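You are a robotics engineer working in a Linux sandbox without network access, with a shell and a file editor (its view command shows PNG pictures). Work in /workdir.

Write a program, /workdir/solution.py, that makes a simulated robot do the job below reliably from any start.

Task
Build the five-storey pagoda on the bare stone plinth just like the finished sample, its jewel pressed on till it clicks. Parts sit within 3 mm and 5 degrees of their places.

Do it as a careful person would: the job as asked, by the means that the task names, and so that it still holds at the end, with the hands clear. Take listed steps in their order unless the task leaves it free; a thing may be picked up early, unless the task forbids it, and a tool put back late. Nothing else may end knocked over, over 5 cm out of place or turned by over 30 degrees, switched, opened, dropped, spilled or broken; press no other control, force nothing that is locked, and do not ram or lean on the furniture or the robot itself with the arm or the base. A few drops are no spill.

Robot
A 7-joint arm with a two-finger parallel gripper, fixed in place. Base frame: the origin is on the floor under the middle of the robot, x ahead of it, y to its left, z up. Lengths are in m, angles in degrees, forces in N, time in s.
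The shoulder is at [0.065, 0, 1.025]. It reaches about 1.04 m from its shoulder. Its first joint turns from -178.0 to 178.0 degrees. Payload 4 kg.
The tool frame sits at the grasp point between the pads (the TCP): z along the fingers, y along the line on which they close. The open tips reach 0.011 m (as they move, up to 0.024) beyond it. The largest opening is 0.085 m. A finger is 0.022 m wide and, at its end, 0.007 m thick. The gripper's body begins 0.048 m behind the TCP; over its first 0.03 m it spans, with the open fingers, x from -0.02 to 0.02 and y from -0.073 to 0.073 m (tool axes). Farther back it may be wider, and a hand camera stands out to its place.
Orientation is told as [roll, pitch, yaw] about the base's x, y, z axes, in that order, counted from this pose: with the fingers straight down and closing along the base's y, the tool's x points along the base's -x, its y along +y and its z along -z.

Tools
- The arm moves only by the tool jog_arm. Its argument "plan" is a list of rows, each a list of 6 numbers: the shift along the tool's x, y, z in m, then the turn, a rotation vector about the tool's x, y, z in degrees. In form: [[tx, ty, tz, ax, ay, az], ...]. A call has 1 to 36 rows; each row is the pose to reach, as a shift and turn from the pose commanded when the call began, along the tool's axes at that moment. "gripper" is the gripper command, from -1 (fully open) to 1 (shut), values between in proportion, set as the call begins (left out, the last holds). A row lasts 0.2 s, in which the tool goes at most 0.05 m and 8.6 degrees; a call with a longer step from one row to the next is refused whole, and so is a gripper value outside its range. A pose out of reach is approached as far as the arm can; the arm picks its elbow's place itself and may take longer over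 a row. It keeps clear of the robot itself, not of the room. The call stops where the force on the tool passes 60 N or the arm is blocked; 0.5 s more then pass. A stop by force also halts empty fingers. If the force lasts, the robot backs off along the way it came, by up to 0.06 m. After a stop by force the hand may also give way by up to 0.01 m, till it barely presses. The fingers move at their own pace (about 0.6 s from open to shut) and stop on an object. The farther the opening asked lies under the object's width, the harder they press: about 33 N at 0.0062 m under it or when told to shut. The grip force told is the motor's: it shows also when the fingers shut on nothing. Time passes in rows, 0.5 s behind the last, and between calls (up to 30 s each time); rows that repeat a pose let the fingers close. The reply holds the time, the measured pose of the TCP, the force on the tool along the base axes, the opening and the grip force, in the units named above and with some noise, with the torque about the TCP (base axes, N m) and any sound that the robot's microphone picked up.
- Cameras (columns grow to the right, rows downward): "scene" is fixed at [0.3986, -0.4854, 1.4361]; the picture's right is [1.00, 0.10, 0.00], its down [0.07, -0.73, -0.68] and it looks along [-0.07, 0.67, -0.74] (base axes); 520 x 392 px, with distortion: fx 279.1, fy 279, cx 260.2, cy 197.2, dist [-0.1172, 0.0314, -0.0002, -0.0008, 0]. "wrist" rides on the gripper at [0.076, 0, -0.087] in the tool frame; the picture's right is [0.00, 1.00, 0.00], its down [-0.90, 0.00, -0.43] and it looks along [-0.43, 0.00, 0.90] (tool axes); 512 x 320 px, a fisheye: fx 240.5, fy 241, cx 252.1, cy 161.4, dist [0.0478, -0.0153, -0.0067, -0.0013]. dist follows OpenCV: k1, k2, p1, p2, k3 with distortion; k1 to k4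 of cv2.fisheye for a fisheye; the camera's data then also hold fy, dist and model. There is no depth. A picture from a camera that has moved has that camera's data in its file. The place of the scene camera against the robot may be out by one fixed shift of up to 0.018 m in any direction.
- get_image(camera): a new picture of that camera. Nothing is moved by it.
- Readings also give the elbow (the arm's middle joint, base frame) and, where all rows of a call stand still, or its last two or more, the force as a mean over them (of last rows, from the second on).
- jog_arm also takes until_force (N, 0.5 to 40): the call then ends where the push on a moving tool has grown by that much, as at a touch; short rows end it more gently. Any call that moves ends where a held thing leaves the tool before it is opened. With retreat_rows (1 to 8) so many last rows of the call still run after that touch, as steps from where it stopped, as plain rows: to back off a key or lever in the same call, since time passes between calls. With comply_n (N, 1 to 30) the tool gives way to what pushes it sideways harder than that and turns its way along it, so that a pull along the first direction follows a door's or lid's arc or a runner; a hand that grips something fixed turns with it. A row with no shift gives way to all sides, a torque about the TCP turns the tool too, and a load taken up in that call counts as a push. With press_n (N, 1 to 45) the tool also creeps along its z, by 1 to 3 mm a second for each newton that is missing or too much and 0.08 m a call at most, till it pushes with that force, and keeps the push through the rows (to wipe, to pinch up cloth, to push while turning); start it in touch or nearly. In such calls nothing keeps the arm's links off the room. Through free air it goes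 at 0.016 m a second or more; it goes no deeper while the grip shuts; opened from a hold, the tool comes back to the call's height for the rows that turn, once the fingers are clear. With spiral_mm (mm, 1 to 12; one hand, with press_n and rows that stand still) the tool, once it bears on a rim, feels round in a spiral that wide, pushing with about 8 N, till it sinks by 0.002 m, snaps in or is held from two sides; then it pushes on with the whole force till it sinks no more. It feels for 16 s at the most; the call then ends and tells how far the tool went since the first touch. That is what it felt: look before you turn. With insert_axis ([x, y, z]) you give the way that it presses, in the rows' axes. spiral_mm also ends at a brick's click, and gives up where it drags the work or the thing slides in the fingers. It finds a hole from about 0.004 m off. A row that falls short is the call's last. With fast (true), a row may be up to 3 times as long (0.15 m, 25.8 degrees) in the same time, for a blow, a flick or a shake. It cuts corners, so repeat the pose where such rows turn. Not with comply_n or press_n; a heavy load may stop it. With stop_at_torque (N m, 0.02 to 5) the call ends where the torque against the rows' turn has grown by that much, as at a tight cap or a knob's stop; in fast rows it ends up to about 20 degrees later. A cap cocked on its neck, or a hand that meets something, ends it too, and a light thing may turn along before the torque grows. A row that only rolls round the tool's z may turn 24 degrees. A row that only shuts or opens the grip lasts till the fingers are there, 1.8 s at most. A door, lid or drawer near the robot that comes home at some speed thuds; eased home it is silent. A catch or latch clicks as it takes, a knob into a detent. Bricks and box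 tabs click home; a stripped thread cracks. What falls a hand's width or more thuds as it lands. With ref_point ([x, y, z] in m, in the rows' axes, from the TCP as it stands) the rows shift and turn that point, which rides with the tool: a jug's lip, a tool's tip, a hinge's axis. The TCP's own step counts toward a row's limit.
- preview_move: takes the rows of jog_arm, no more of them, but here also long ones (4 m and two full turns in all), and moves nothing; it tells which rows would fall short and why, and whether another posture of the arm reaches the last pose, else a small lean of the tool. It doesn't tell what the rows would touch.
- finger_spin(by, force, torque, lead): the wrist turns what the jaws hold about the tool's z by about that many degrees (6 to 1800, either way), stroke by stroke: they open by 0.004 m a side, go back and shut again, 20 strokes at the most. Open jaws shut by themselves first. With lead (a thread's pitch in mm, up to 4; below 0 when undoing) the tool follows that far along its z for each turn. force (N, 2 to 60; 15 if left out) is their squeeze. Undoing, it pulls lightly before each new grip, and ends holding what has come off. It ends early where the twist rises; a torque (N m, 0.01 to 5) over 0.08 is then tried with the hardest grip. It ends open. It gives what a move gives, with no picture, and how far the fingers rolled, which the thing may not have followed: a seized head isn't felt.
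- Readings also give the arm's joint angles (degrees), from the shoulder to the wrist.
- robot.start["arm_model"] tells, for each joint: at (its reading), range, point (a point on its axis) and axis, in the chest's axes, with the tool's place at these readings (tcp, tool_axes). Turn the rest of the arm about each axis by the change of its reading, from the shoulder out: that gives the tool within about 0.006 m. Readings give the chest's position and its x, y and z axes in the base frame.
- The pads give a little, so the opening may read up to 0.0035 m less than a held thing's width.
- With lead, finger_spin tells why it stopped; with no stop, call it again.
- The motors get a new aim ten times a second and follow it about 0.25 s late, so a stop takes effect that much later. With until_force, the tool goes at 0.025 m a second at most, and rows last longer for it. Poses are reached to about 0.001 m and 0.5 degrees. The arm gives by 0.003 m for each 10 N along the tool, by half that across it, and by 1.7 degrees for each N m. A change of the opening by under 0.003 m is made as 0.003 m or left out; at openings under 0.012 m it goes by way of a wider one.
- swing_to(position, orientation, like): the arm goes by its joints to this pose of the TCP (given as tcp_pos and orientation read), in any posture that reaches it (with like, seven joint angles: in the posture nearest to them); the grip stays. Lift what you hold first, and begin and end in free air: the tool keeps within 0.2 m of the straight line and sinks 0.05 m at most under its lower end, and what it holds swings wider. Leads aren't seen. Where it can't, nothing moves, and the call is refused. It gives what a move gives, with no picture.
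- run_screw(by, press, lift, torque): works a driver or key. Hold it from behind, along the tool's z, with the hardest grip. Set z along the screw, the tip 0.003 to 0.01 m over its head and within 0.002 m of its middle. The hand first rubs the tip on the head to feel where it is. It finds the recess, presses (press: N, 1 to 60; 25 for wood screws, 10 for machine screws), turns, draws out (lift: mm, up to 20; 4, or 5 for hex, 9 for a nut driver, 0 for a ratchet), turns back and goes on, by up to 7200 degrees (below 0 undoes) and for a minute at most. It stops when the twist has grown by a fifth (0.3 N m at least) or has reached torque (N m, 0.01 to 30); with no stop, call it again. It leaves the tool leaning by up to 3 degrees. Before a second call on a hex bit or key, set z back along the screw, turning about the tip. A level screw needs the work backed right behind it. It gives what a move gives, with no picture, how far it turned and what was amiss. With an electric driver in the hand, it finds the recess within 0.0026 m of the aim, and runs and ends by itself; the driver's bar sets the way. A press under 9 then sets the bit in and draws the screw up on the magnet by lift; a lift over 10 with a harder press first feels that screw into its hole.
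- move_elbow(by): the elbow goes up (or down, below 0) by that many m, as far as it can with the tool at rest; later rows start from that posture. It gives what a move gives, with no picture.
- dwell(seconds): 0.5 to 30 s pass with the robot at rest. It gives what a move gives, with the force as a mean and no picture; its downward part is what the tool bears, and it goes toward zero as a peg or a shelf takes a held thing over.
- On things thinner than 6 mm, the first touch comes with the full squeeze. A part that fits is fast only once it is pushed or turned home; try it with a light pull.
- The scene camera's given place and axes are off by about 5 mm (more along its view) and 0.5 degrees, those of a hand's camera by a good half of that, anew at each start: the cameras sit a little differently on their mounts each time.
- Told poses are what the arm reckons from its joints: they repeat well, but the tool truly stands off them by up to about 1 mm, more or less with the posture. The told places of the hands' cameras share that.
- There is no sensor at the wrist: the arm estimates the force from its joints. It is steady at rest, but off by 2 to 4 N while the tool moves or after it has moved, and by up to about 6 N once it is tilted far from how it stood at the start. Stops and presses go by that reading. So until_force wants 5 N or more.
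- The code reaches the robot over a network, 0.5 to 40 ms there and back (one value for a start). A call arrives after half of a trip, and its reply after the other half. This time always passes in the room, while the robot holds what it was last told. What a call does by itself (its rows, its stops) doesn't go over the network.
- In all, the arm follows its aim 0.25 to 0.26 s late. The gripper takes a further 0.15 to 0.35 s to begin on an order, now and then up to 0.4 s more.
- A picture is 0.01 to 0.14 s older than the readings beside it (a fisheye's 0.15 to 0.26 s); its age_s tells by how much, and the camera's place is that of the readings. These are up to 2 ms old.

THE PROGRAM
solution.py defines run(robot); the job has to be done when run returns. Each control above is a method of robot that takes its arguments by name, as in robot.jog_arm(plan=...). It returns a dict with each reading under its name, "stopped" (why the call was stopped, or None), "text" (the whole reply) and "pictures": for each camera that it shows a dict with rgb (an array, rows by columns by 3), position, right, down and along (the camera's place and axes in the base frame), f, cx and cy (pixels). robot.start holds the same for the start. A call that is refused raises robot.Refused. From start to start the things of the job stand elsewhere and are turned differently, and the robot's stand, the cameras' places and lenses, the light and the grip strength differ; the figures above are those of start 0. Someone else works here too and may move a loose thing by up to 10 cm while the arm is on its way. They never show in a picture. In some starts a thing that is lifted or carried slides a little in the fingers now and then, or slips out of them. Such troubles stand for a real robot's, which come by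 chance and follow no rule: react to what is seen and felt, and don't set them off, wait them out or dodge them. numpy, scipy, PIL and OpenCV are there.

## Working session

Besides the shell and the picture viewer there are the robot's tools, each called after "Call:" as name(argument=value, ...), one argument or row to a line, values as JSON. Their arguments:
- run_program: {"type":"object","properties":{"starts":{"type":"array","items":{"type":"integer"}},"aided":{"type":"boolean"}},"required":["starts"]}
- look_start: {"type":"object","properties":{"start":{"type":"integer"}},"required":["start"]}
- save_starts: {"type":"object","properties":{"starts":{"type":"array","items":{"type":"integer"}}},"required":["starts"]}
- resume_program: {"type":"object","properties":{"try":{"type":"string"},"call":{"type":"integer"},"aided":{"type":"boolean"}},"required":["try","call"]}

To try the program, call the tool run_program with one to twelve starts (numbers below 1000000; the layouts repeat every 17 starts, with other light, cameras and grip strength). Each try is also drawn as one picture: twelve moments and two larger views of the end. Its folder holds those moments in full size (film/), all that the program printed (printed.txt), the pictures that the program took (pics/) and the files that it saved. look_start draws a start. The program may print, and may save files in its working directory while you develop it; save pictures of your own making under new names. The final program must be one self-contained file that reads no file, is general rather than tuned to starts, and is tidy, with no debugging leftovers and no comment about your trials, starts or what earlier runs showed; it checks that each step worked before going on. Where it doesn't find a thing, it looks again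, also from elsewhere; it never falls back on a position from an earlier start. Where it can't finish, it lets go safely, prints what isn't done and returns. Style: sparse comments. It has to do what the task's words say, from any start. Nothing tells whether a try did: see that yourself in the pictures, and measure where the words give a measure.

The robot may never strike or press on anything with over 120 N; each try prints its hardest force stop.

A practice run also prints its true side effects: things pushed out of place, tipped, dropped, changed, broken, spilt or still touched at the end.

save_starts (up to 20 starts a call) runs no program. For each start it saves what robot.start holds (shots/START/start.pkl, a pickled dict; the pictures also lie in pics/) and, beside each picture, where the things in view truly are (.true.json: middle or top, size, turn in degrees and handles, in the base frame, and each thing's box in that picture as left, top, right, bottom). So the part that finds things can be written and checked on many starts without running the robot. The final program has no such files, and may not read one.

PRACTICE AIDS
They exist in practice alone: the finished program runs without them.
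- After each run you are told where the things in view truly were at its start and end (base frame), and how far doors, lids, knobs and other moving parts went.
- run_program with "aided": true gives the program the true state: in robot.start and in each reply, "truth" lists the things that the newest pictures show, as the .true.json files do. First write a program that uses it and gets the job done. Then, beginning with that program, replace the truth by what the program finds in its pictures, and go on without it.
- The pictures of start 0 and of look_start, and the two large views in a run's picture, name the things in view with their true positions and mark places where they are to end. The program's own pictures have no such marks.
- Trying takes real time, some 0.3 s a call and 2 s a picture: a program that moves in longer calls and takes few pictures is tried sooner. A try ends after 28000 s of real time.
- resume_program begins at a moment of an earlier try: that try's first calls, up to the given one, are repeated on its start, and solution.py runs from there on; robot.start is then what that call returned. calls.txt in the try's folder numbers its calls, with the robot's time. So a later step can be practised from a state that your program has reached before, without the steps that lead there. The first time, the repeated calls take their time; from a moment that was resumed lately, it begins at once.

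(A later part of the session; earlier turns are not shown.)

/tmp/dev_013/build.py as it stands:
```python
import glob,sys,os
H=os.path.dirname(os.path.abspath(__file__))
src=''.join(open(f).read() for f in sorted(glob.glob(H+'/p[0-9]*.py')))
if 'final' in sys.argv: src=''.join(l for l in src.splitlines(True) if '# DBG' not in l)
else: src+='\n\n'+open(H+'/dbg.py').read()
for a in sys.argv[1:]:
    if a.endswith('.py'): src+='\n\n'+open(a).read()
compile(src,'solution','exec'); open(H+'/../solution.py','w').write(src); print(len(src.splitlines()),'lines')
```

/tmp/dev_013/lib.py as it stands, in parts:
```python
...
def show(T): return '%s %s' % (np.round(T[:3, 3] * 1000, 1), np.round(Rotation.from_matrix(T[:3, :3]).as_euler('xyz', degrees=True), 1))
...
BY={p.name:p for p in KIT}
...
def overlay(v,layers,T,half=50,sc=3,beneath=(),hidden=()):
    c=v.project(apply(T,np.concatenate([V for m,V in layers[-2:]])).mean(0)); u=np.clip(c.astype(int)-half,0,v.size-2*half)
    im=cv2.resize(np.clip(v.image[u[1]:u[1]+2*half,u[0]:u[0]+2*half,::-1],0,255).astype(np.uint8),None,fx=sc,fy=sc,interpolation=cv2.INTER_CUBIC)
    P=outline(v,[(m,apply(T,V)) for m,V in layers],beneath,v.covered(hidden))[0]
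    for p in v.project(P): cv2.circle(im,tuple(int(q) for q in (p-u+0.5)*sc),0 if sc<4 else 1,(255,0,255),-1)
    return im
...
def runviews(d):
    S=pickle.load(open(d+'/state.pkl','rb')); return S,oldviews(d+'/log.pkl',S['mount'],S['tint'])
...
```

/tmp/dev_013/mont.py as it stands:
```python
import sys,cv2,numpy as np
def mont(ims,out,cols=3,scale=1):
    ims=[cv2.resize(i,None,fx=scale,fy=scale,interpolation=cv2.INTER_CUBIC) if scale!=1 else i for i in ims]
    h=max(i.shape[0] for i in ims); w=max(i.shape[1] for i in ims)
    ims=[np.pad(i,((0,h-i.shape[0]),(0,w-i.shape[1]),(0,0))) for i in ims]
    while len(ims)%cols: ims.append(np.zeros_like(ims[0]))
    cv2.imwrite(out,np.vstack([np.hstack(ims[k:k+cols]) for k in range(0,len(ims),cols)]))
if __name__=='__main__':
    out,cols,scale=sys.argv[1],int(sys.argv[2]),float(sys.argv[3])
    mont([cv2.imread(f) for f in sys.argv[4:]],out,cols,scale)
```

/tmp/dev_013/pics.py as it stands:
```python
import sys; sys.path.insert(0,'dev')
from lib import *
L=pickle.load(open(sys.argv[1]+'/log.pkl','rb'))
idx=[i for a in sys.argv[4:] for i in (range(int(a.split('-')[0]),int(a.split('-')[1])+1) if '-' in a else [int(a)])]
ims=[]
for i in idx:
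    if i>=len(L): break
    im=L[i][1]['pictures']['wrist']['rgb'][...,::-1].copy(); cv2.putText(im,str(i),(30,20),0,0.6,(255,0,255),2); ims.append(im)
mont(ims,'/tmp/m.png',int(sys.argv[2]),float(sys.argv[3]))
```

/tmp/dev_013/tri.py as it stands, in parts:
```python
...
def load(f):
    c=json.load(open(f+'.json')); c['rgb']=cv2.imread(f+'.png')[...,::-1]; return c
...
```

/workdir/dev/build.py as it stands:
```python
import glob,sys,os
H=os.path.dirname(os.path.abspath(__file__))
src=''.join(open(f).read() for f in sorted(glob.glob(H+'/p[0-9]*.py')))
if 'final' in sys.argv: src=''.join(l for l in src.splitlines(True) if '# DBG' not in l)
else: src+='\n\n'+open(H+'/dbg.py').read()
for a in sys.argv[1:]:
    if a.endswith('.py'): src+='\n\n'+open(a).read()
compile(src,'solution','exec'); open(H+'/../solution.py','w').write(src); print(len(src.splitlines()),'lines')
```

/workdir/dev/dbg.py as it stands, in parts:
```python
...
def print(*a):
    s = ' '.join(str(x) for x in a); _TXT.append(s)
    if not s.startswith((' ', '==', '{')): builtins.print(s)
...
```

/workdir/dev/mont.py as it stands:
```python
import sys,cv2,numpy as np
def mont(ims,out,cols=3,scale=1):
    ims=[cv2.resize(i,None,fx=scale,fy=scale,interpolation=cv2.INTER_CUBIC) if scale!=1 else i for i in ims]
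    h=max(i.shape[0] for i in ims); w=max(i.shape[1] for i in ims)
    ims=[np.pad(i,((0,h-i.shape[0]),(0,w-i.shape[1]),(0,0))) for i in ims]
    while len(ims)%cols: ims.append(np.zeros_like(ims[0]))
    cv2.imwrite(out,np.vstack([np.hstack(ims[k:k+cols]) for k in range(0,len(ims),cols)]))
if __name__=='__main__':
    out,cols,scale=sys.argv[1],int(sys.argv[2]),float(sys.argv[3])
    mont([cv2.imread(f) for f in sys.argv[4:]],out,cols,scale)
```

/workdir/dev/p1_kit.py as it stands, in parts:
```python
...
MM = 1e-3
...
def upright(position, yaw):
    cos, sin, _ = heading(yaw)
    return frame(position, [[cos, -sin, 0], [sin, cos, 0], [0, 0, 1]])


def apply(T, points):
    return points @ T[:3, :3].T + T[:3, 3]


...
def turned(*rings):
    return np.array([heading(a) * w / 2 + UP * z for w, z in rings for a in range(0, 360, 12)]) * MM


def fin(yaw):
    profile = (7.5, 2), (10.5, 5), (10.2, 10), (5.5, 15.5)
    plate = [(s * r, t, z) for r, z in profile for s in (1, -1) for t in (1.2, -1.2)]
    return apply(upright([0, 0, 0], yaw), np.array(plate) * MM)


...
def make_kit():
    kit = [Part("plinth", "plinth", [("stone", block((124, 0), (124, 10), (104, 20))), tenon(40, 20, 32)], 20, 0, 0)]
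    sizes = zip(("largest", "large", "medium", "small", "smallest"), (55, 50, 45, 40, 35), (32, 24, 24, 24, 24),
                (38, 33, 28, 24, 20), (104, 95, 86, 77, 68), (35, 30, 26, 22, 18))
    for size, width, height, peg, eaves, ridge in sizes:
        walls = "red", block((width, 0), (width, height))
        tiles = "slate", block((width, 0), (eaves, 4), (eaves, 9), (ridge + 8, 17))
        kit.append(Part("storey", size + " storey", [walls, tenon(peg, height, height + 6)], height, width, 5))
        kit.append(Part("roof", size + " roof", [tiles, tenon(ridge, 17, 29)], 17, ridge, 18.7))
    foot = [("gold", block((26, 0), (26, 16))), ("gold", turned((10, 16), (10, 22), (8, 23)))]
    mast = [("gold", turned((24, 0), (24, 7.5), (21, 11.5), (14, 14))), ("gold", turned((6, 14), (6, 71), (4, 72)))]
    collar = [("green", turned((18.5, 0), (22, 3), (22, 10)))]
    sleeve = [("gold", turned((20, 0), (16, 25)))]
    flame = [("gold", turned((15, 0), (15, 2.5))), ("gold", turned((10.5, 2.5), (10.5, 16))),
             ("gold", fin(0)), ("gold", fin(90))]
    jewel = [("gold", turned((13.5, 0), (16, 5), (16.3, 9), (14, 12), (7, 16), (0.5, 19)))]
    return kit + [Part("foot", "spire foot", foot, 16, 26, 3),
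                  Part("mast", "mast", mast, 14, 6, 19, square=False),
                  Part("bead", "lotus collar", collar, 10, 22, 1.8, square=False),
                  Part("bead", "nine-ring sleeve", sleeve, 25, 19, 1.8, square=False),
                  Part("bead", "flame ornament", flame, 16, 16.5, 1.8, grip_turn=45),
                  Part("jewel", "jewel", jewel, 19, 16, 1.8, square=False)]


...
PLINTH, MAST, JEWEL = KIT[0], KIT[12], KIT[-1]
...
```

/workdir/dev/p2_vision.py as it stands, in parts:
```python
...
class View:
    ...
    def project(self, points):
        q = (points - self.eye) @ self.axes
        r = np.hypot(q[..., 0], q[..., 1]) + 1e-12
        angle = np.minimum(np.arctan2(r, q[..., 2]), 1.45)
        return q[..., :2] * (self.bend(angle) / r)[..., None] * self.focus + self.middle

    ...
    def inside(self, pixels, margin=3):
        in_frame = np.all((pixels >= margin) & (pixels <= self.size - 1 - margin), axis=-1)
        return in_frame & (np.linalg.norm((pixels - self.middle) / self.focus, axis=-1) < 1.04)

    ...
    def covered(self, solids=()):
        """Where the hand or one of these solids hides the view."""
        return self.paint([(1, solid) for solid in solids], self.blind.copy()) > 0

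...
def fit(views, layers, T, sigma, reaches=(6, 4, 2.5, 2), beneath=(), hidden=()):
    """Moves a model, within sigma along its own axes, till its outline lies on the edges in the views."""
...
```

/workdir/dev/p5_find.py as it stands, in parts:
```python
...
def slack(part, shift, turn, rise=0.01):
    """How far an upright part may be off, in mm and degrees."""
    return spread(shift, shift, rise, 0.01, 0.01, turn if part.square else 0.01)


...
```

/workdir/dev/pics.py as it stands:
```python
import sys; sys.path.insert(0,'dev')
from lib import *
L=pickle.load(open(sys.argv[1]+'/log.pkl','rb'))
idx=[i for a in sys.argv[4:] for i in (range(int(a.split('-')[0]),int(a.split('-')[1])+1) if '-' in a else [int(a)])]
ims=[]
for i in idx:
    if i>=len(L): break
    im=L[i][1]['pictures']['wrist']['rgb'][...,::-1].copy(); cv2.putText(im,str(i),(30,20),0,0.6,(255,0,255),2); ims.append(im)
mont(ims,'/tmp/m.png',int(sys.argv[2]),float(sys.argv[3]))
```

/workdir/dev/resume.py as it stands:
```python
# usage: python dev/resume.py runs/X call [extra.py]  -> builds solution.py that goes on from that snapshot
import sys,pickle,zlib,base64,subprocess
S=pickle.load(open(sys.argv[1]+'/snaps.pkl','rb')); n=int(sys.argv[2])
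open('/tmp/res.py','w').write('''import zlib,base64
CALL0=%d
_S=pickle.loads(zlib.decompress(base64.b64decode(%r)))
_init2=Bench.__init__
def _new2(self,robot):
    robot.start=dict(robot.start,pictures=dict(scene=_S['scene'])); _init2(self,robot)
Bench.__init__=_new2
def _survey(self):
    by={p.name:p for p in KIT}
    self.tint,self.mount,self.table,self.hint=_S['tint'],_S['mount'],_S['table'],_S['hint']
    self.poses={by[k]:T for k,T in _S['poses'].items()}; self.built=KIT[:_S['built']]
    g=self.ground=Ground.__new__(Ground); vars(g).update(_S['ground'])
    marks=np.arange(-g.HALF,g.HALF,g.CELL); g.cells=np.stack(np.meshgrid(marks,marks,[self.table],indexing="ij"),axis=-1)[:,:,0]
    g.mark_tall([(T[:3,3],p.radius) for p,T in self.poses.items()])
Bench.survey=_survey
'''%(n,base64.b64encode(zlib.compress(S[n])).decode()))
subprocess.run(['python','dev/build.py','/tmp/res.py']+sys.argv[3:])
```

```bash
cd /workdir; cut -c1-170 runs/015_start0/trace.txt | head -120; python dev/pics.py runs/015_start0 3 0.9 3-5 7-11 13-20
```

```text
    jewel [341.1 441.6 728.6] [0. 0. 0.]
    plinth [458.4 412.4 728.8] [ 0.   0.  32.5]
    lotus collar [634.5  77.5 728.6] [0. 0. 0.]
    flame ornament [313.2 398.2 728.6] [-0.   0.  43.2]
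    nine-ring sleeve [379.4 325.6 728.6] [-0.  0. -0.]
    largest storey [457.9 412.2 748. ] [ 0.   0.  32.8]
    largest roof [457.8 412.5 781.1] [-0.   0.  32.4]
    large storey [458.3 413.2 797.7] [-0.  -0.  33.1]
    large roof [458.1 413.4 821.9] [-0.  0. 33.]
    medium storey [457.8 414.  838.7] [ 0.  -0.  33.1]
    medium roof [456.7 413.1 862.6] [  0.   -0.  -57.6]
    small storey [456.4 413.7 879.3] [ 0.  0. 32.]
    small roof [456.3 412.9 903.6] [  0.    0.  -57.3]
    smallest storey [456.2 413.6 920.6] [  0.    0.  -57.2]
    smallest roof [456.3 413.4 944.4] [ 0. -0. 32.]
    spire foot [456.4 413.3 960.8] [ 0.   0.  31.9]
    mast [695.5  33.5 728.6] [0. 0. 0.]
  snap 394
== mast 604.7
  plan [ 0.53  0.    0.   47.52  0.03]
   go [0.7  0.03 0.85 0.   0.   0.  ] 3 [6.8, 54.4, 9.6, 56.3, -8.3, 69.9, 1.6] 
   pic 0 call 396
  fit [694.9  33.7 728.6] [ 0.  0. -0.] 0.68 0.89 83
   down [-0.23 -0.55  0.05] [0.  0.  0.4] F [-0.6, 0.5, 0.6] open 0.0257 0.1  
   pic 1 call 401
  fit [695.3  33.5 728.6] [ 0.  0. -0.] 0.68 0.92 178
   shut  F [0.4, -0.9, -0.2] open 0.006 31.0  
   pic 2 call 403
  sight [-0.2  0.4 -0. ] [-0.  0. -0.] 0.95 37
   go [ 0.48  0.37  1.05  0.    0.5  47.52] 1 [40.4, 36.1, -1.6, 54.7, 1.2, 88.7, 5.6] 
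   pic 3 call 406
  hold slide 0.8 lean 0.0 0.87/0.95 1 0.006
   go [ 0.41  0.44  1.05  0.    0.5  47.52] 1 [50.1, 35.6, -2.5, 55.6, 1.5, 88.4, -4.8] 
   pic 4 call 408
  hold slide 0.9 lean 0.1 0.86/0.95 1 0.006
  top [456.3 412.7 960.7] [ 0.   0.  31.9] 0.78 125 was [456.4 413.3 960.8] [ 0.   0.  31.9]
   go [ 0.46  0.41  1.04  0.    0.5  47.52] 1 [44.9, 37.5, -2.3, 53.3, 1.4, 88.9, 0.9] 
   entry [ 0.74 -0.41 -0.09] [-0.4   0.2   0.18] F [-0.9, -0.2, -1.0] open 0.006 31.0  
   in [ 0.14 -0.41  0.11] [-0.2   0.3   0.28] F [-2.4, 1.7, 5.8] open 0.006 31.7  
   pic 5 call 416
  top [457.2 413.7 976.7] [-0.   0.  47.8] 0.90 26 was [456.7 412.5 976.7] [ 0.   0.  47.8]
  snap 416
== lotus collar 642.2
  plan [ 0.57  0.   15.   47.52  0.04]
   go [ 0.63  0.08  0.83  0.    0.   15.  ] 3 [9.9, 48.0, 4.7, 73.7, -4.4, 58.6, 10.7] 
   pic 6 call 418
  fit [634.7  77.3 728.6] [0. 0. 0.] 0.98 0.87 58
   down [-0.72 -0.99 -0.5 ] [ 0.  -0.1  0.1] F [0.5, 1.3, -1.0] open 0.0417 0.0  
   pic 7 call 423
  fit [635.6  77.4 728.6] [-0.  0.  0.] 0.79 0.89 89
   shut  F [-1.5, 1.0, -1.1] open 0.0216 32.5  
   pic 8 call 425
  sight [-0.   0.4  0.7] [-0.1  0.3  0. ] 0.90 53
   go [ 0.49  0.37  1.1   0.   -0.1  47.52] 1 [39.9, 37.3, -2.7, 43.9, 1.6, 98.9, 5.4] 
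   pic 9 call 428
  hold slide 0.2 lean 0.1 0.90/0.90 1 0.0216
   go [ 0.41  0.44  1.1   0.   -0.1  47.52] 1 [49.7, 37.0, -3.4, 44.4, 2.0, 98.8, -4.5] 
   pic 10 call 430
  hold slide -0.4 lean 0.2 0.65/0.90 3 0.0216
  top [456.4 413.  976.5] [-0.   0.1 47.8] 0.75 70 was [457.2 413.7 976.7] [-0.   0.  47.8]
   go [ 0.46  0.41  1.09  0.   -0.1  47.52] 1 [45.1, 38.7, -3.1, 42.6, 2.2, 99.2, 0.5] 
   entry [ 0.95 -0.21  0.37] [-0.1   0.1   0.18] F [0.3, -0.8, -0.4] open 0.0216 32.8  
   in [-0.15  0.29 -0.72] [ 0.1  -0.1  -0.42] F [-1.5, 0.6, 3.9] open 0.0216 33.4  
   pic 11 call 438
  top [455.8 412.7 976.4] [ 0.1  0.3 47.8] 0.66 47 was [456.4 413.  976.5] [-0.   0.1 47.8]
  snap 438
== nine-ring sleeve 683.7
  plan [  1.11   0.   345.    47.52   0.04]
   go [  0.38   0.33   0.83   0.     0.   -15.  ] 3 [49.6, 34.8, 6.4, 101.9, -5.5, 43.6, -55.1] 
   pic 12 call 440
  fit [379.2 325.6 728.6] [-0.  0. -0.] 0.79 0.89 58
   down [-0.03 -0.05 -0.11] [-0.2  0.3  0.2] F [-1.1, -0.4, -0.5] open 0.0396 0.1  
   pic 13 call 445
  fit [378.7 325.7 728.6] [ 0.  0. -0.] 0.85 0.95 101
   shut  F [-1.1, -0.3, -0.5] open 0.0189 33.0  
   pic 14 call 447
  sight [-0.2  0.4 -0.6] [-0.1  0.4 -0. ] 0.92 49
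   go [ 0.49  0.37  1.1  -0.2   0.3  47.52] 3 [39.1, 37.8, -4.4, 43.0, 2.4, 99.4, 5.1] 
   pic 15 call 450
  hold slide 0.9 lean 0.1 0.96/0.92 1 0.0189
   go [ 0.41  0.44  1.1  -0.2   0.3  47.52] 1 [48.9, 36.4, -5.2, 45.5, 2.8, 97.5, -5.0] 
   pic 16 call 452
  hold slide 1.2 lean 0.0 0.91/0.92 1 0.0189
  top [455.9 412.8 976.3] [ 0.1  0.6 47.8] 0.75 105 was [455.8 412.7 976.4] [ 0.1  0.3 47.8]
   go [ 0.46  0.41  1.09 -0.2   0.3  47.52] 1 [44.3, 38.6, -4.7, 42.8, 3.1, 98.4, 0.1] 
   entry [-0.39 -0.11 -0.56] [-0.1   0.2   0.08] F [-1.0, -0.3, -0.9] open 0.0189 33.2  
   in [ 0.01  0.49 -0.65] [ 0.3   0.   -0.42] F [-1.6, 0.1, 4.1] open 0.0189 32.6  
   pic 17 call 460
  top [456.2 413.7 976.2] [ 0.2  0.7 47.8] 0.78 37 was [455.9 412.8 976.3] [ 0.1  0.6 47.8]
  snap 460
== flame ornament 723.9
  plan [ 0.92  0.   88.21 77.52  0.04]
   go [ 0.31  0.4   0.83  0.    0.   88.21] 3 [47.8, 37.4, -14.4, 98.2, 11.8, 45.9, 20.6] 
   pic 18 call 462
  fit [313.4 397.9 728.6] [-0.  0. 43.] 0.66 0.92 33
   down [0.43 0.2  0.52] [ 0.2   0.   -0.33] F [-1.2, 0.0, 0.7] open 0.0364 0.1  
   pic 19 call 467
  fit [313.3 397.4 728.6] [-0.   0.  42.6] 0.56 0.94 53
   shut  F [-1.2, 0.0, 0.8] open 0.0207 32.5  
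Trying again: the flame ornament was not gripped.
   go [ 0.29  0.36  0.89  0.   10.   57.79] 1 [50.1, 21.2, -8.9, 113.3, 4.9, 36.0, -3.7] 
   pic 20 call 473
  sorted 1 1 1 ['flame ornament']
  snap 473
== flame ornament 745.9
  plan [ 0.92  0.   87.75 77.52  0.04]
   go [ 0.31  0.4   0.83  0.    0.   87.75] 1 [48.8, 37.4, -13.4, 98.2, 11.8, 45.9, 19.8] 
   pic 21 call 475
  fit [314.1 398.1 728.6] [-0.   0.  42.2] 0.66 0.91 33
   down [ 0.39  0.19 -0.28] [ 0.2  -0.4  -0.02] F [-1.2, 1.4, -0.6] open 0.0364 0.1  
   pic 22 call 480
  fit [313.2 397.5 728.6] [-0.   0.  42.1] 0.48 0.93 55
   shut  F [-1.1, 1.4, -0.3] open 0.0207 32.4  
Trying again: the flame ornament was not gripped.
   go [ 0.29  0.36  0.89  0.   10.   57.81] 1 [50.4, 21.2, -8.4, 113.4, 4.7, 35.7, -3.5] 
   pic 23 call 486
  sorted 1 1 1 []
   go [ 0.65  0.14  0.92  0.   10.   13.15] 1 [16.6, 38.3, 6.7, 75.7, -5.5, 56.3, 3.8] 
   pic 24 call 488
   go [ 0.42  0.3   0.91  0.   20.   39.6 ] 1 [37.8, 19.4, -1.7, 115.0, 1.3, 25.6, -0.6] 
```

View /tmp/m.png

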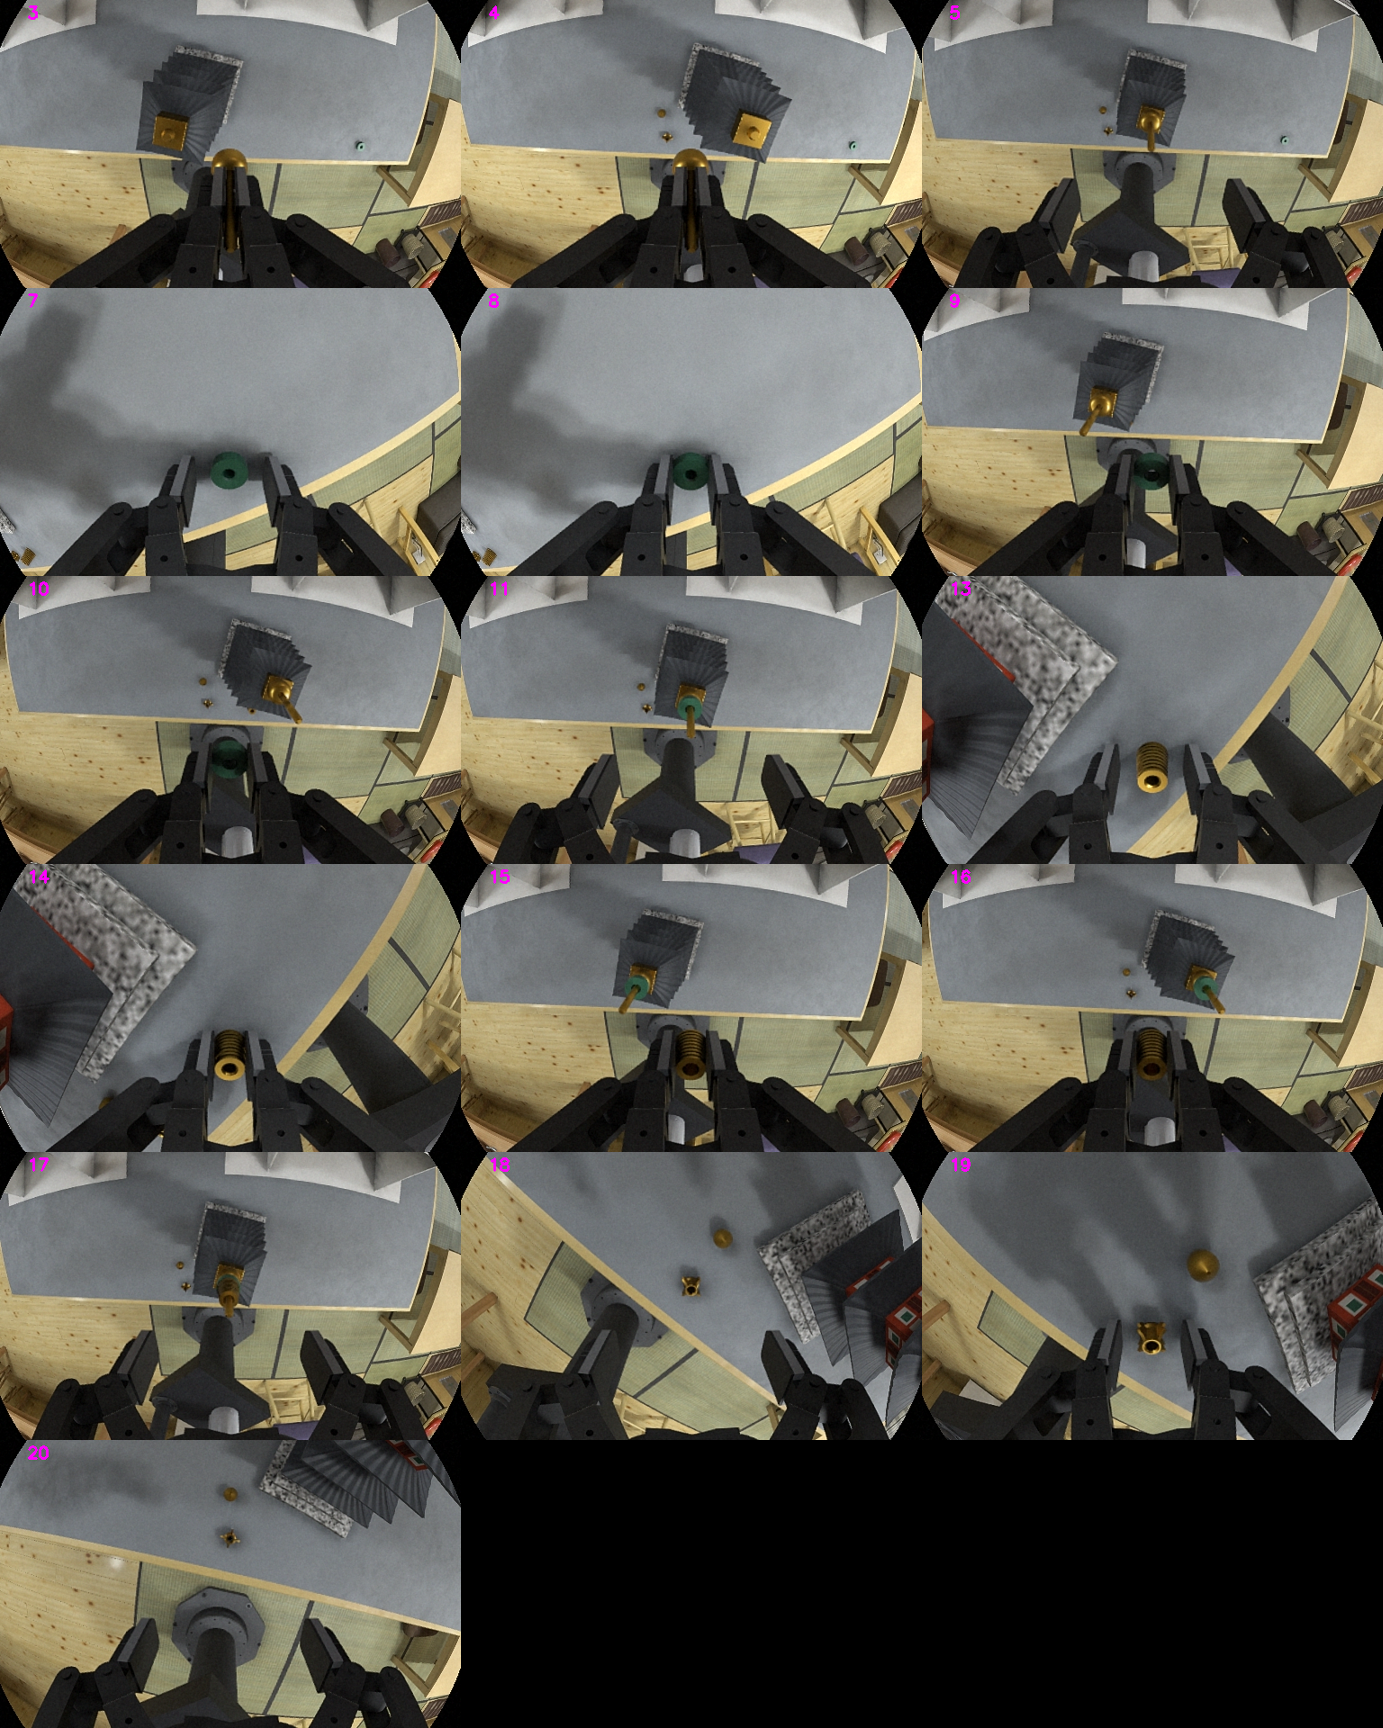

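```bash
cd /workdir; cat > /tmp/t.py <<'E'
import sys; sys.path.insert(0,'dev')
from lib import *
S,V=runviews('runs/015_start0'); L=pickle.load(open('runs/015_start0/log.pkl','rb'))
F=BY['flame ornament']; ims=[]
cand=[(V[i][1],L[i][1]['poses'].get(F.name)) for i in (13,18,19,22)]
S2,V2=runviews('runs/013_start0'); T=S2['poses'][F.name]
for t,v in V2[:60]:
    d=np.linalg.norm(v.eye-T[:3,3]); p=v.project(T[:3,3])
    if d<0.22 and v.inside(p,20) and not v.covered()[int(p[1]),int(p[0])]: cand.append((v,T))
for v,T in cand[:12]:
    f=fit([v],F.layers,T,slack(F,3,5),(4,2.5,2)); print('%.2f'%f.quality,show(f.pose))
    ims.append(overlay(v,F.layers,f.pose,28,6))
mont(ims,'/tmp/m.png',4,1)
E
python /tmp/t.py; python -c "
import json;print([t for t in json.load(open('shots/0/pics/000_scene.true.json'))['things'] if 'flame' in t['name']])"
```

```text
0.00 [313.2 398.2 728.6] [-0.   0.  43.2]
0.66 [313.3 397.9 728.6] [-0.   0.  43.3]
0.59 [313.2 397.5 728.6] [-0.   0.  41.3]
0.49 [313.2 397.5 728.6] [-0.   0.  41.8]
0.69 [313.1 398.1 728.6] [ 0.   0.  42.8]
0.70 [313.2 398.2 728.6] [-0.  0. 43.]
[{'name': 'flame ornament', 'centre': [0.314, 0.398, 0.738], 'size': [0.021, 0.021, 0.016], 'yaw': 43.0, 'tilt': 0, 'foot_top_z': [0.73, 0.746]}]
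```

View /tmp/m.png

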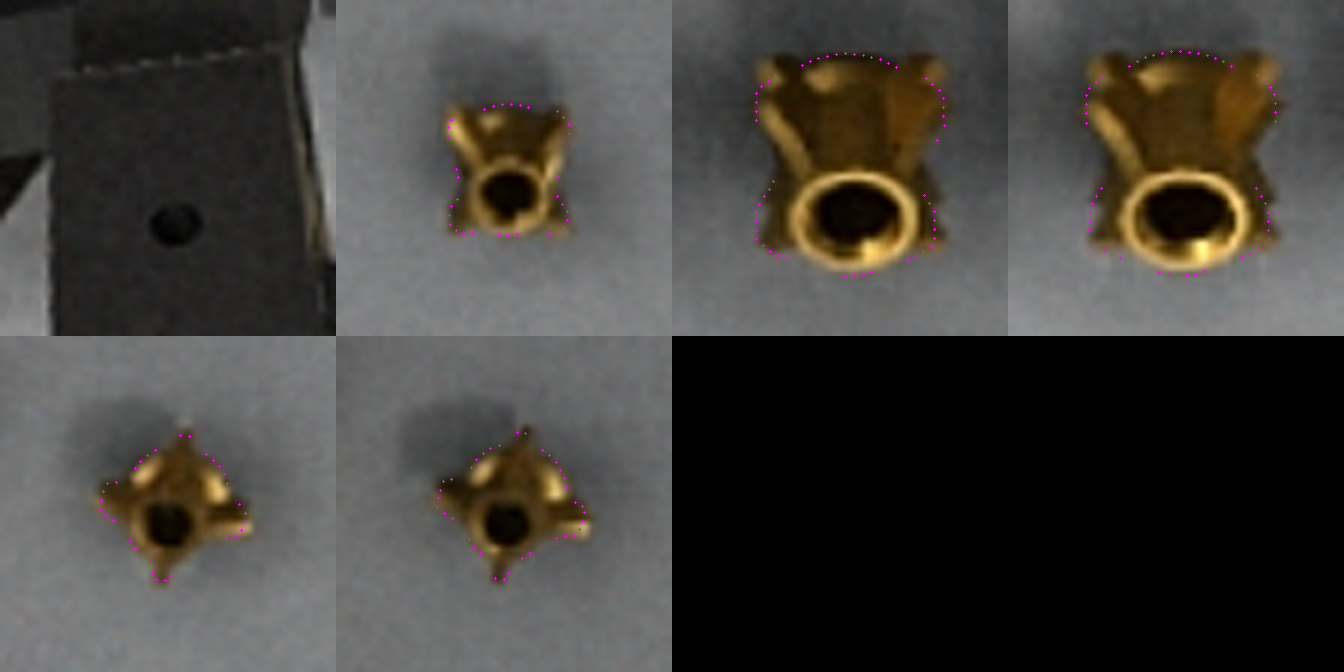

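```bash
cd /workdir; cat > /tmp/t.py <<'E'
import sys; sys.path.insert(0,'dev')
from lib import *
S,V=runviews('runs/015_start0'); L=pickle.load(open('runs/015_start0/log.pkl','rb'))
S2,V2=runviews('runs/013_start0')
def cands(F,lim):
    c=[(V[i][1],L[i][1]['poses'].get(F.name)) for i in range(len(V))]+[(v,S2['poses'][F.name]) for t,v in V2[:60]]
    out=[]
    for v,T in c:
        if T is None: continue
        d=np.linalg.norm(v.eye-T[:3,3]); p=v.project(T[:3,3])
        if d<lim and v.inside(p,20) and fit([v],F.layers,T,slack(F,3,5),(4,2.5,2)).quality>0.4: out.append((v,T))
    return out
def opt(F,make,x,lim):
    C=cands(F,lim); print(len(C))
    def sc(x): return np.mean([fit([v],make(x),T,slack(F,2,3),(2.5,2)).quality for v,T in C])
    best=sc(x); print(best)
    for step in (1,0.5,0.25):
        for _ in range(2):
            for k in range(len(x)):
                for sg in (1,-1):
                    y=x.copy(); y[k]+=sg*step; q=sc(y)
                    if q>best+0.002: best,x=q,y; break
    print(best,x)
    return [overlay(v,make(x),fit([v],make(x),T,slack(F,2,3),(2.5,2)).pose,28,6) for v,T in C[:4]]
def flame(x):
    prof=(x[0],0),(x[1],x[2]),(x[3],15.5)
    def fin(yaw): return apply(upright([0,0,0],yaw),np.array([(s*r,t,z) for r,z in prof for s in(1,-1) for t in(x[4],-x[4])])*MM)
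    return [("gold", turned((x[5], 0), (x[5], x[6]))), ("gold", turned((x[7], 2.5), (x[7], 16))),("gold", fin(0)), ("gold", fin(90))]
def jewel(x): return [("gold", turned((x[0], 0), (x[1], 5), (x[2], 9), (x[3], 12), (x[4], 16), (0.5, x[5])))]
ims=opt(BY['flame ornament'],flame,np.array([10.5,10.8,9,5.5,1.0,15,2.5,10.5]),0.21)+opt(JEWEL,jewel,np.array([13.5,16,16.3,14,7,19]),0.2)
mont(ims,'/tmp/m.png',4,1)
E
python /tmp/t.py; grep -h -A12 '"spire jewel"' shots/*/pics/*.true.json | tr -d ' \n' | cut -c1-300
```

```text
8
0.6811026116524054
0.8524034235481864 [10.   11.05  9.5   2.5   0.75 14.   -0.25  9.25]
8
0.8179379764560436
0.9391574758798229 [12.5 15.  15.8 14.5  7.  19. ]
```

View /tmp/m.png

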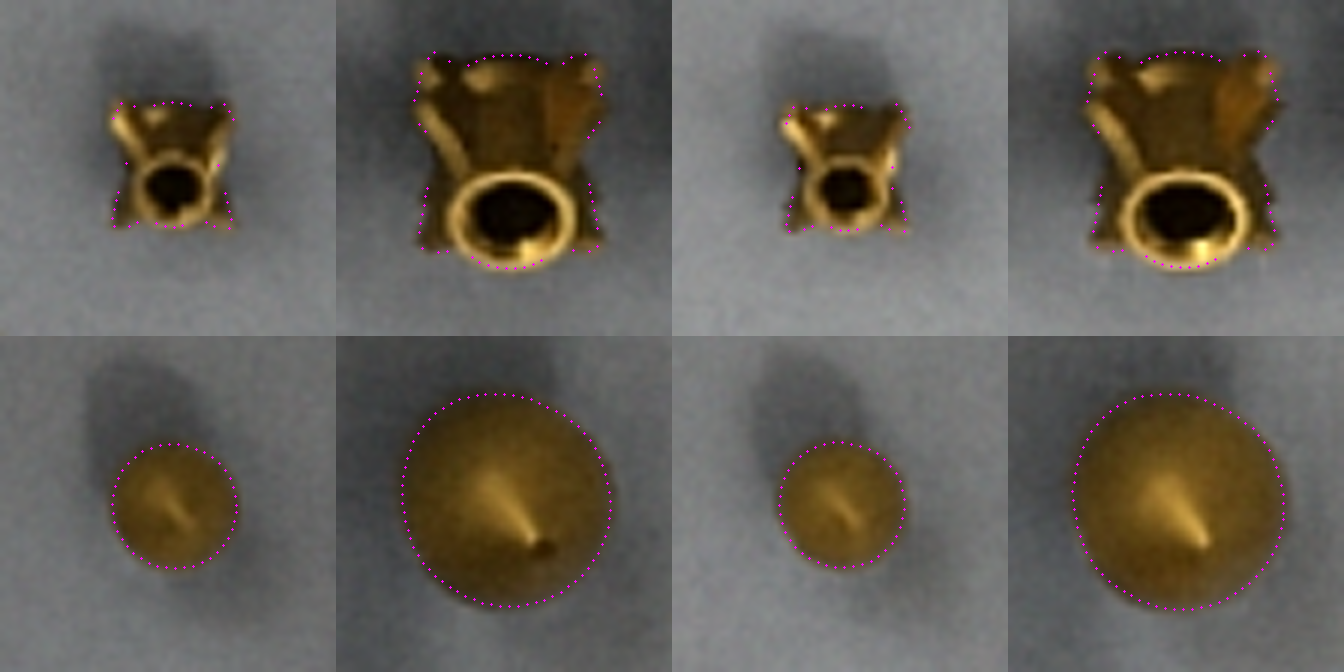

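```bash
cd /workdir; python - <<'E'
f='dev/p1_kit.py'; s=open(f).read()
s=s.replace("profile = (7.5, 2), (10.5, 5), (10.2, 10), (5.5, 15.5)","profile = (10.2, 0), (11, 9.5), (3, 15.5)").replace("for t in (1.2, -1.2)","for t in (0.8, -0.8)")
s=s.replace('''("gold", turned((15, 0), (15, 2.5))), ("gold", turned((10.5, 2.5), (10.5, 16)))''','''("gold", turned((14, 0), (9.5, 3))), ("gold", turned((9.5, 3), (9.5, 16)))''')
s=s.replace("turned((13.5, 0), (16, 5), (16.3, 9), (14, 12), (7, 16), (0.5, 19))","turned((12.5, 0), (15.2, 5), (15.9, 9), (14.3, 12), (7, 16), (0.5, 19))")
s=s.replace("flame, 16, 16.5, 1.8","flame, 16, 21, 1.8")
open(f,'w').write(s)
E
python dev/resume.py runs/015_start0 460
```

```text
1355 lines
```

Call:
resume_program(
  try="015_start0",
  call=460,
)

```text
start 0: the program ran to its end; ended at 765 s after 24 calls; force stops 0; side effects: none; picture: runs/016_start0/film.png
truly, at the start (base frame, m): pagoda plinth middle [0.459, 0.412, 0.746], turned -58.0 degrees; largest storey middle [0.474, 0.602, 0.749], turned -63.0 degrees; largest roof middle [0.371, 0.534, 0.744], turned -44.0 degrees; large storey middle [0.594, 0.181, 0.745], turned 46.0 degrees; large roof middle [0.573, 0.311, 0.744], turned -30.0 degrees; medium storey middle [0.834, 0.079, 0.745], turned 104.0 degrees; medium roof middle [0.153, 0.74, 0.744], turned -70.0 degrees; small storey middle [0.264, 0.457, 0.745], turned 116.0 degrees; small roof middle [0.281, 0.649, 0.744], turned -176.0 degrees; smallest storey middle [0.229, 0.57, 0.745], turned -155.0 degrees; smallest roof middle [0.739, 0.192, 0.744], turned -87.0 degrees; square spire foot middle [0.795, 0.017, 0.741], turned 135.0 degrees; spire mast middle [0.696, 0.033, 0.766], turned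 162.0 degrees; lotus collar middle [0.635, 0.077, 0.735], turned 115.0 degrees; nine-ring sleeve middle [0.379, 0.325, 0.742], turned -24.0 degrees; flame ornament middle [0.314, 0.398, 0.738], turned 43.0 degrees
truly, at the end (base frame, m): pagoda plinth middle [0.458, 0.412, 0.746], turned -57.0 degrees; largest storey middle [0.458, 0.412, 0.769], turned -57.0 degrees; largest roof middle [0.459, 0.413, 0.796], turned -57.0 degrees; large storey middle [0.458, 0.413, 0.814], turned 33.0 degrees; large roof middle [0.458, 0.413, 0.837], turned -58.0 degrees; medium storey middle [0.458, 0.413, 0.855], turned 122.0 degrees; medium roof middle [0.457, 0.413, 0.878], turned -148.0 degrees; small storey middle [0.457, 0.413, 0.895], turned 122.0 degrees; small roof middle [0.457, 0.413, 0.919], turned 122.0 degrees; smallest storey middle [0.457, 0.413, 0.936], turned 123.0 degrees; smallest roof middle [0.456, 0.413, 0.96], turned -57.0 degrees; square spire foot middle [0.457, 0.413, 0.974], turned 123.0 degrees; spire mast middle [0.457, 0.413, 1.014], turned -153.0 degrees; lotus collar middle [0.51, 0.338, 0.735], turned 145.0 degrees; nine-ring sleeve middle [0.374, 0.32, 0.742], turned -31.0 degrees; flame ornament middle [0.314, 0.398, 0.738], turned 43.0 degrees
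Trying again: the top of the tower was not seen in its place.
Stopped: the tower is not as it was built.
```

```bash
cd /workdir; cut -c1-1500 runs/016_start0/trace.txt | tail -n +18
```

```text
  snap 460
== flame ornament 718.4
  plan [ 0.92  0.   88.21 77.52  0.04]
   go [ 0.31  0.4   0.83  0.    0.   88.21] 3 [48.9, 37.3, -12.9, 98.2, 10.9, 45.9, 21.3] 
   pic 0 call 462
  fit [313.6 397.6 728.6] [-0.   0.  42.6] 0.86 0.94 34
  stray [0.37 0.33 0.75] 514 1.8004662357371688
   down [0.05 0.01 0.46] [-0.1   0.3   0.06] F [-1.0, 0.2, -0.3] open 0.0408 0.1  
   pic 1 call 467
  fit [313.3 397.6 728.6] [-0.   0.  42.8] 0.79 0.98 57
   shut  F [-0.8, 0.2, -0.1] open 0.0207 32.7  
   pic 2 call 469
  sight [-0.1 -0.  -0.2] [-0.  0.  0.] 0.74 57
   go [ 0.41  0.42  1.1  -0.1   0.3  77.52] 3 [45.3, 33.4, -11.0, 51.2, 6.1, 95.5, 23.6] 
   pic 3 call 472
  hold slide 1.0 lean 0.1 0.66/0.74 3 0.0207
   go [ 0.49  0.4   1.1  -0.1   0.3  77.52] 1 [39.5, 41.9, -10.1, 35.8, 6.4, 102.3, 31.9] 
   pic 4 call 474
  hold slide 0.1 lean 0.1 0.63/0.74 2 0.0207
  top [455.8 413.7 976.1] [ 0.2  0.8 47.8] 0.33 69 was [456.2 413.7 976.2] [ 0.2  0.7 47.8]
Trying again: the top of the tower was not seen in its place.
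   go [ 0.31  0.4   0.8  -0.1   0.3  87.7 ] 3 [48.5, 40.1, -13.1, 99.4, 12.0, 42.1, 20.1] 
   put back [-0.   0.  -0.1] [ 0.1 -0.2  0. ] F [-1.9, 0.8, -1.1] open 0.0207 32.8 stopped in row 3: the force on the tool chang 
   go [  0.43   0.42   1.09   0.    10.   -13.55] 3 [58.2, 32.6, 9.4, 54.6, 4.2, 89.1, -63.9] 
   pic 5 call 482
   go [ 0.46  0.39  1.09 -0.   10.   86.45] 1 [32.0, 29.5, -15.7, 60.7, 1.2, 83.1, 40.9] 
   pic 6 call 484
  top [457.7 413.8 976.1] [ 0.2  0.8 47.8] 0.16 37 was [456.2 413.7 976.2] [ 0.2  0.7 47.8]
  top [456.1 413.7 976.1] [ 0.2  0.7 47.8] 0.19 41 was [456.2 413.7 976.2] [ 0.2  0.7 47.8]
Stopped: the tower is not as it was built.
```

```bash
cd /workdir; ls runs/016_start0 runs/016_start0/film; head -5 runs/016_start0/calls.txt; sed -n '415,462p' runs/016_start0/calls.txt | tr '\n' ';'; echo; sed -n '415,462p' runs/015_start0/calls.txt | tr '\n' ';'; cat runs/016_start0/printed.txt | head
```

```text
runs/016_start0:
calls.txt
film
film.png
log.pkl
pics
printed.txt
snaps.pkl
solution.py
state.pkl
trace.txt

runs/016_start0/film:
00_605s.png
01_605s.png
02_637s.png
03_637s.png
04_671s.png
05_671s.png
06_711s.png
07_711s.png
08_749s.png
09_749s.png
10_765s.png
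11_765s.png
1 1.5 s jog_arm
2 2.9 s jog_arm
3 8.0 s swing_to
4 12.9 s jog_arm
5 12.9 s get_image
415 642.2 s jog_arm;416 642.2 s get_image;417 647.5 s jog_arm;418 647.5 s get_image;419 649.5 s jog_arm;420 650.8 s jog_arm;421 653.8 s jog_arm;422 654.9 s jog_arm;423 654.9 s get_image;424 656.7 s jog_arm;425 656.7 s get_image;426 658.6 s jog_arm;427 661.8 s jog_arm;428 661.8 s get_image;429 663.8 s jog_arm;430 663.8 s get_image;431 665.4 s jog_arm;432 667.1 s jog_arm;433 671.1 s jog_arm;434 672.0 s jog_arm;435 674.2 s jog_arm;436 676.7 s jog_arm;437 678.8 s jog_arm;438 678.8 s get_image;439 683.1 s jog_arm;440 683.1 s get_image;441 685.1 s jog_arm;442 686.4 s jog_arm;443 689.3 s jog_arm;444 690.6 s jog_arm;445 690.6 s get_image;446 692.5 s jog_arm;447 692.6 s get_image;448 694.5 s jog_arm;449 699.2 s jog_arm;450 699.3 s get_image;451 701.2 s jog_arm;452 701.3 s get_image;453 702.8 s jog_arm;454 704.6 s jog_arm;455 711.1 s jog_arm;456 712.0 s jog_arm;457 713.9 s jog_arm;458 716.5 s jog_arm;459 718.4 s jog_arm;460 718.4 s get_image;461 722.6 s jog_arm;462 722.6 s get_image;
415 642.2 s jog_arm;416 642.2 s get_image;417 647.5 s jog_arm;418 647.5 s get_image;419 649.5 s jog_arm;420 650.8 s jog_arm;421 653.8 s jog_arm;422 654.9 s jog_arm;423 654.9 s get_image;424 656.7 s jog_arm;425 656.7 s get_image;426 658.6 s jog_arm;427 662.8 s jog_arm;428 662.8 s get_image;429 664.8 s jog_arm;430 664.8 s get_image;431 666.4 s jog_arm;432 668.1 s jog_arm;433 676.0 s jog_arm;434 676.9 s jog_arm;435 679.1 s jog_arm;436 681.6 s jog_arm;437 683.7 s jog_arm;438 683.7 s get_image;439 688.0 s jog_arm;440 688.0 s get_image;441 690.0 s jog_arm;442 691.3 s jog_arm;443 694.2 s jog_arm;444 695.4 s jog_arm;445 695.4 s get_image;446 697.3 s jog_arm;447 697.4 s get_image;448 699.3 s jog_arm;449 704.0 s jog_arm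;450 704.1 s get_image;451 706.0 s jog_arm;452 706.1 s get_image;453 707.6 s jog_arm;454 709.4 s jog_arm;455 716.2 s jog_arm;456 717.1 s jog_arm;457 719.3 s jog_arm;458 721.8 s jog_arm;459 723.9 s jog_arm;460 723.9 s get_image;461 728.0 s jog_arm;462 728.0 s get_image;Trying again: the top of the tower was not seen in its place.
Stopped: the tower is not as it was built.
```

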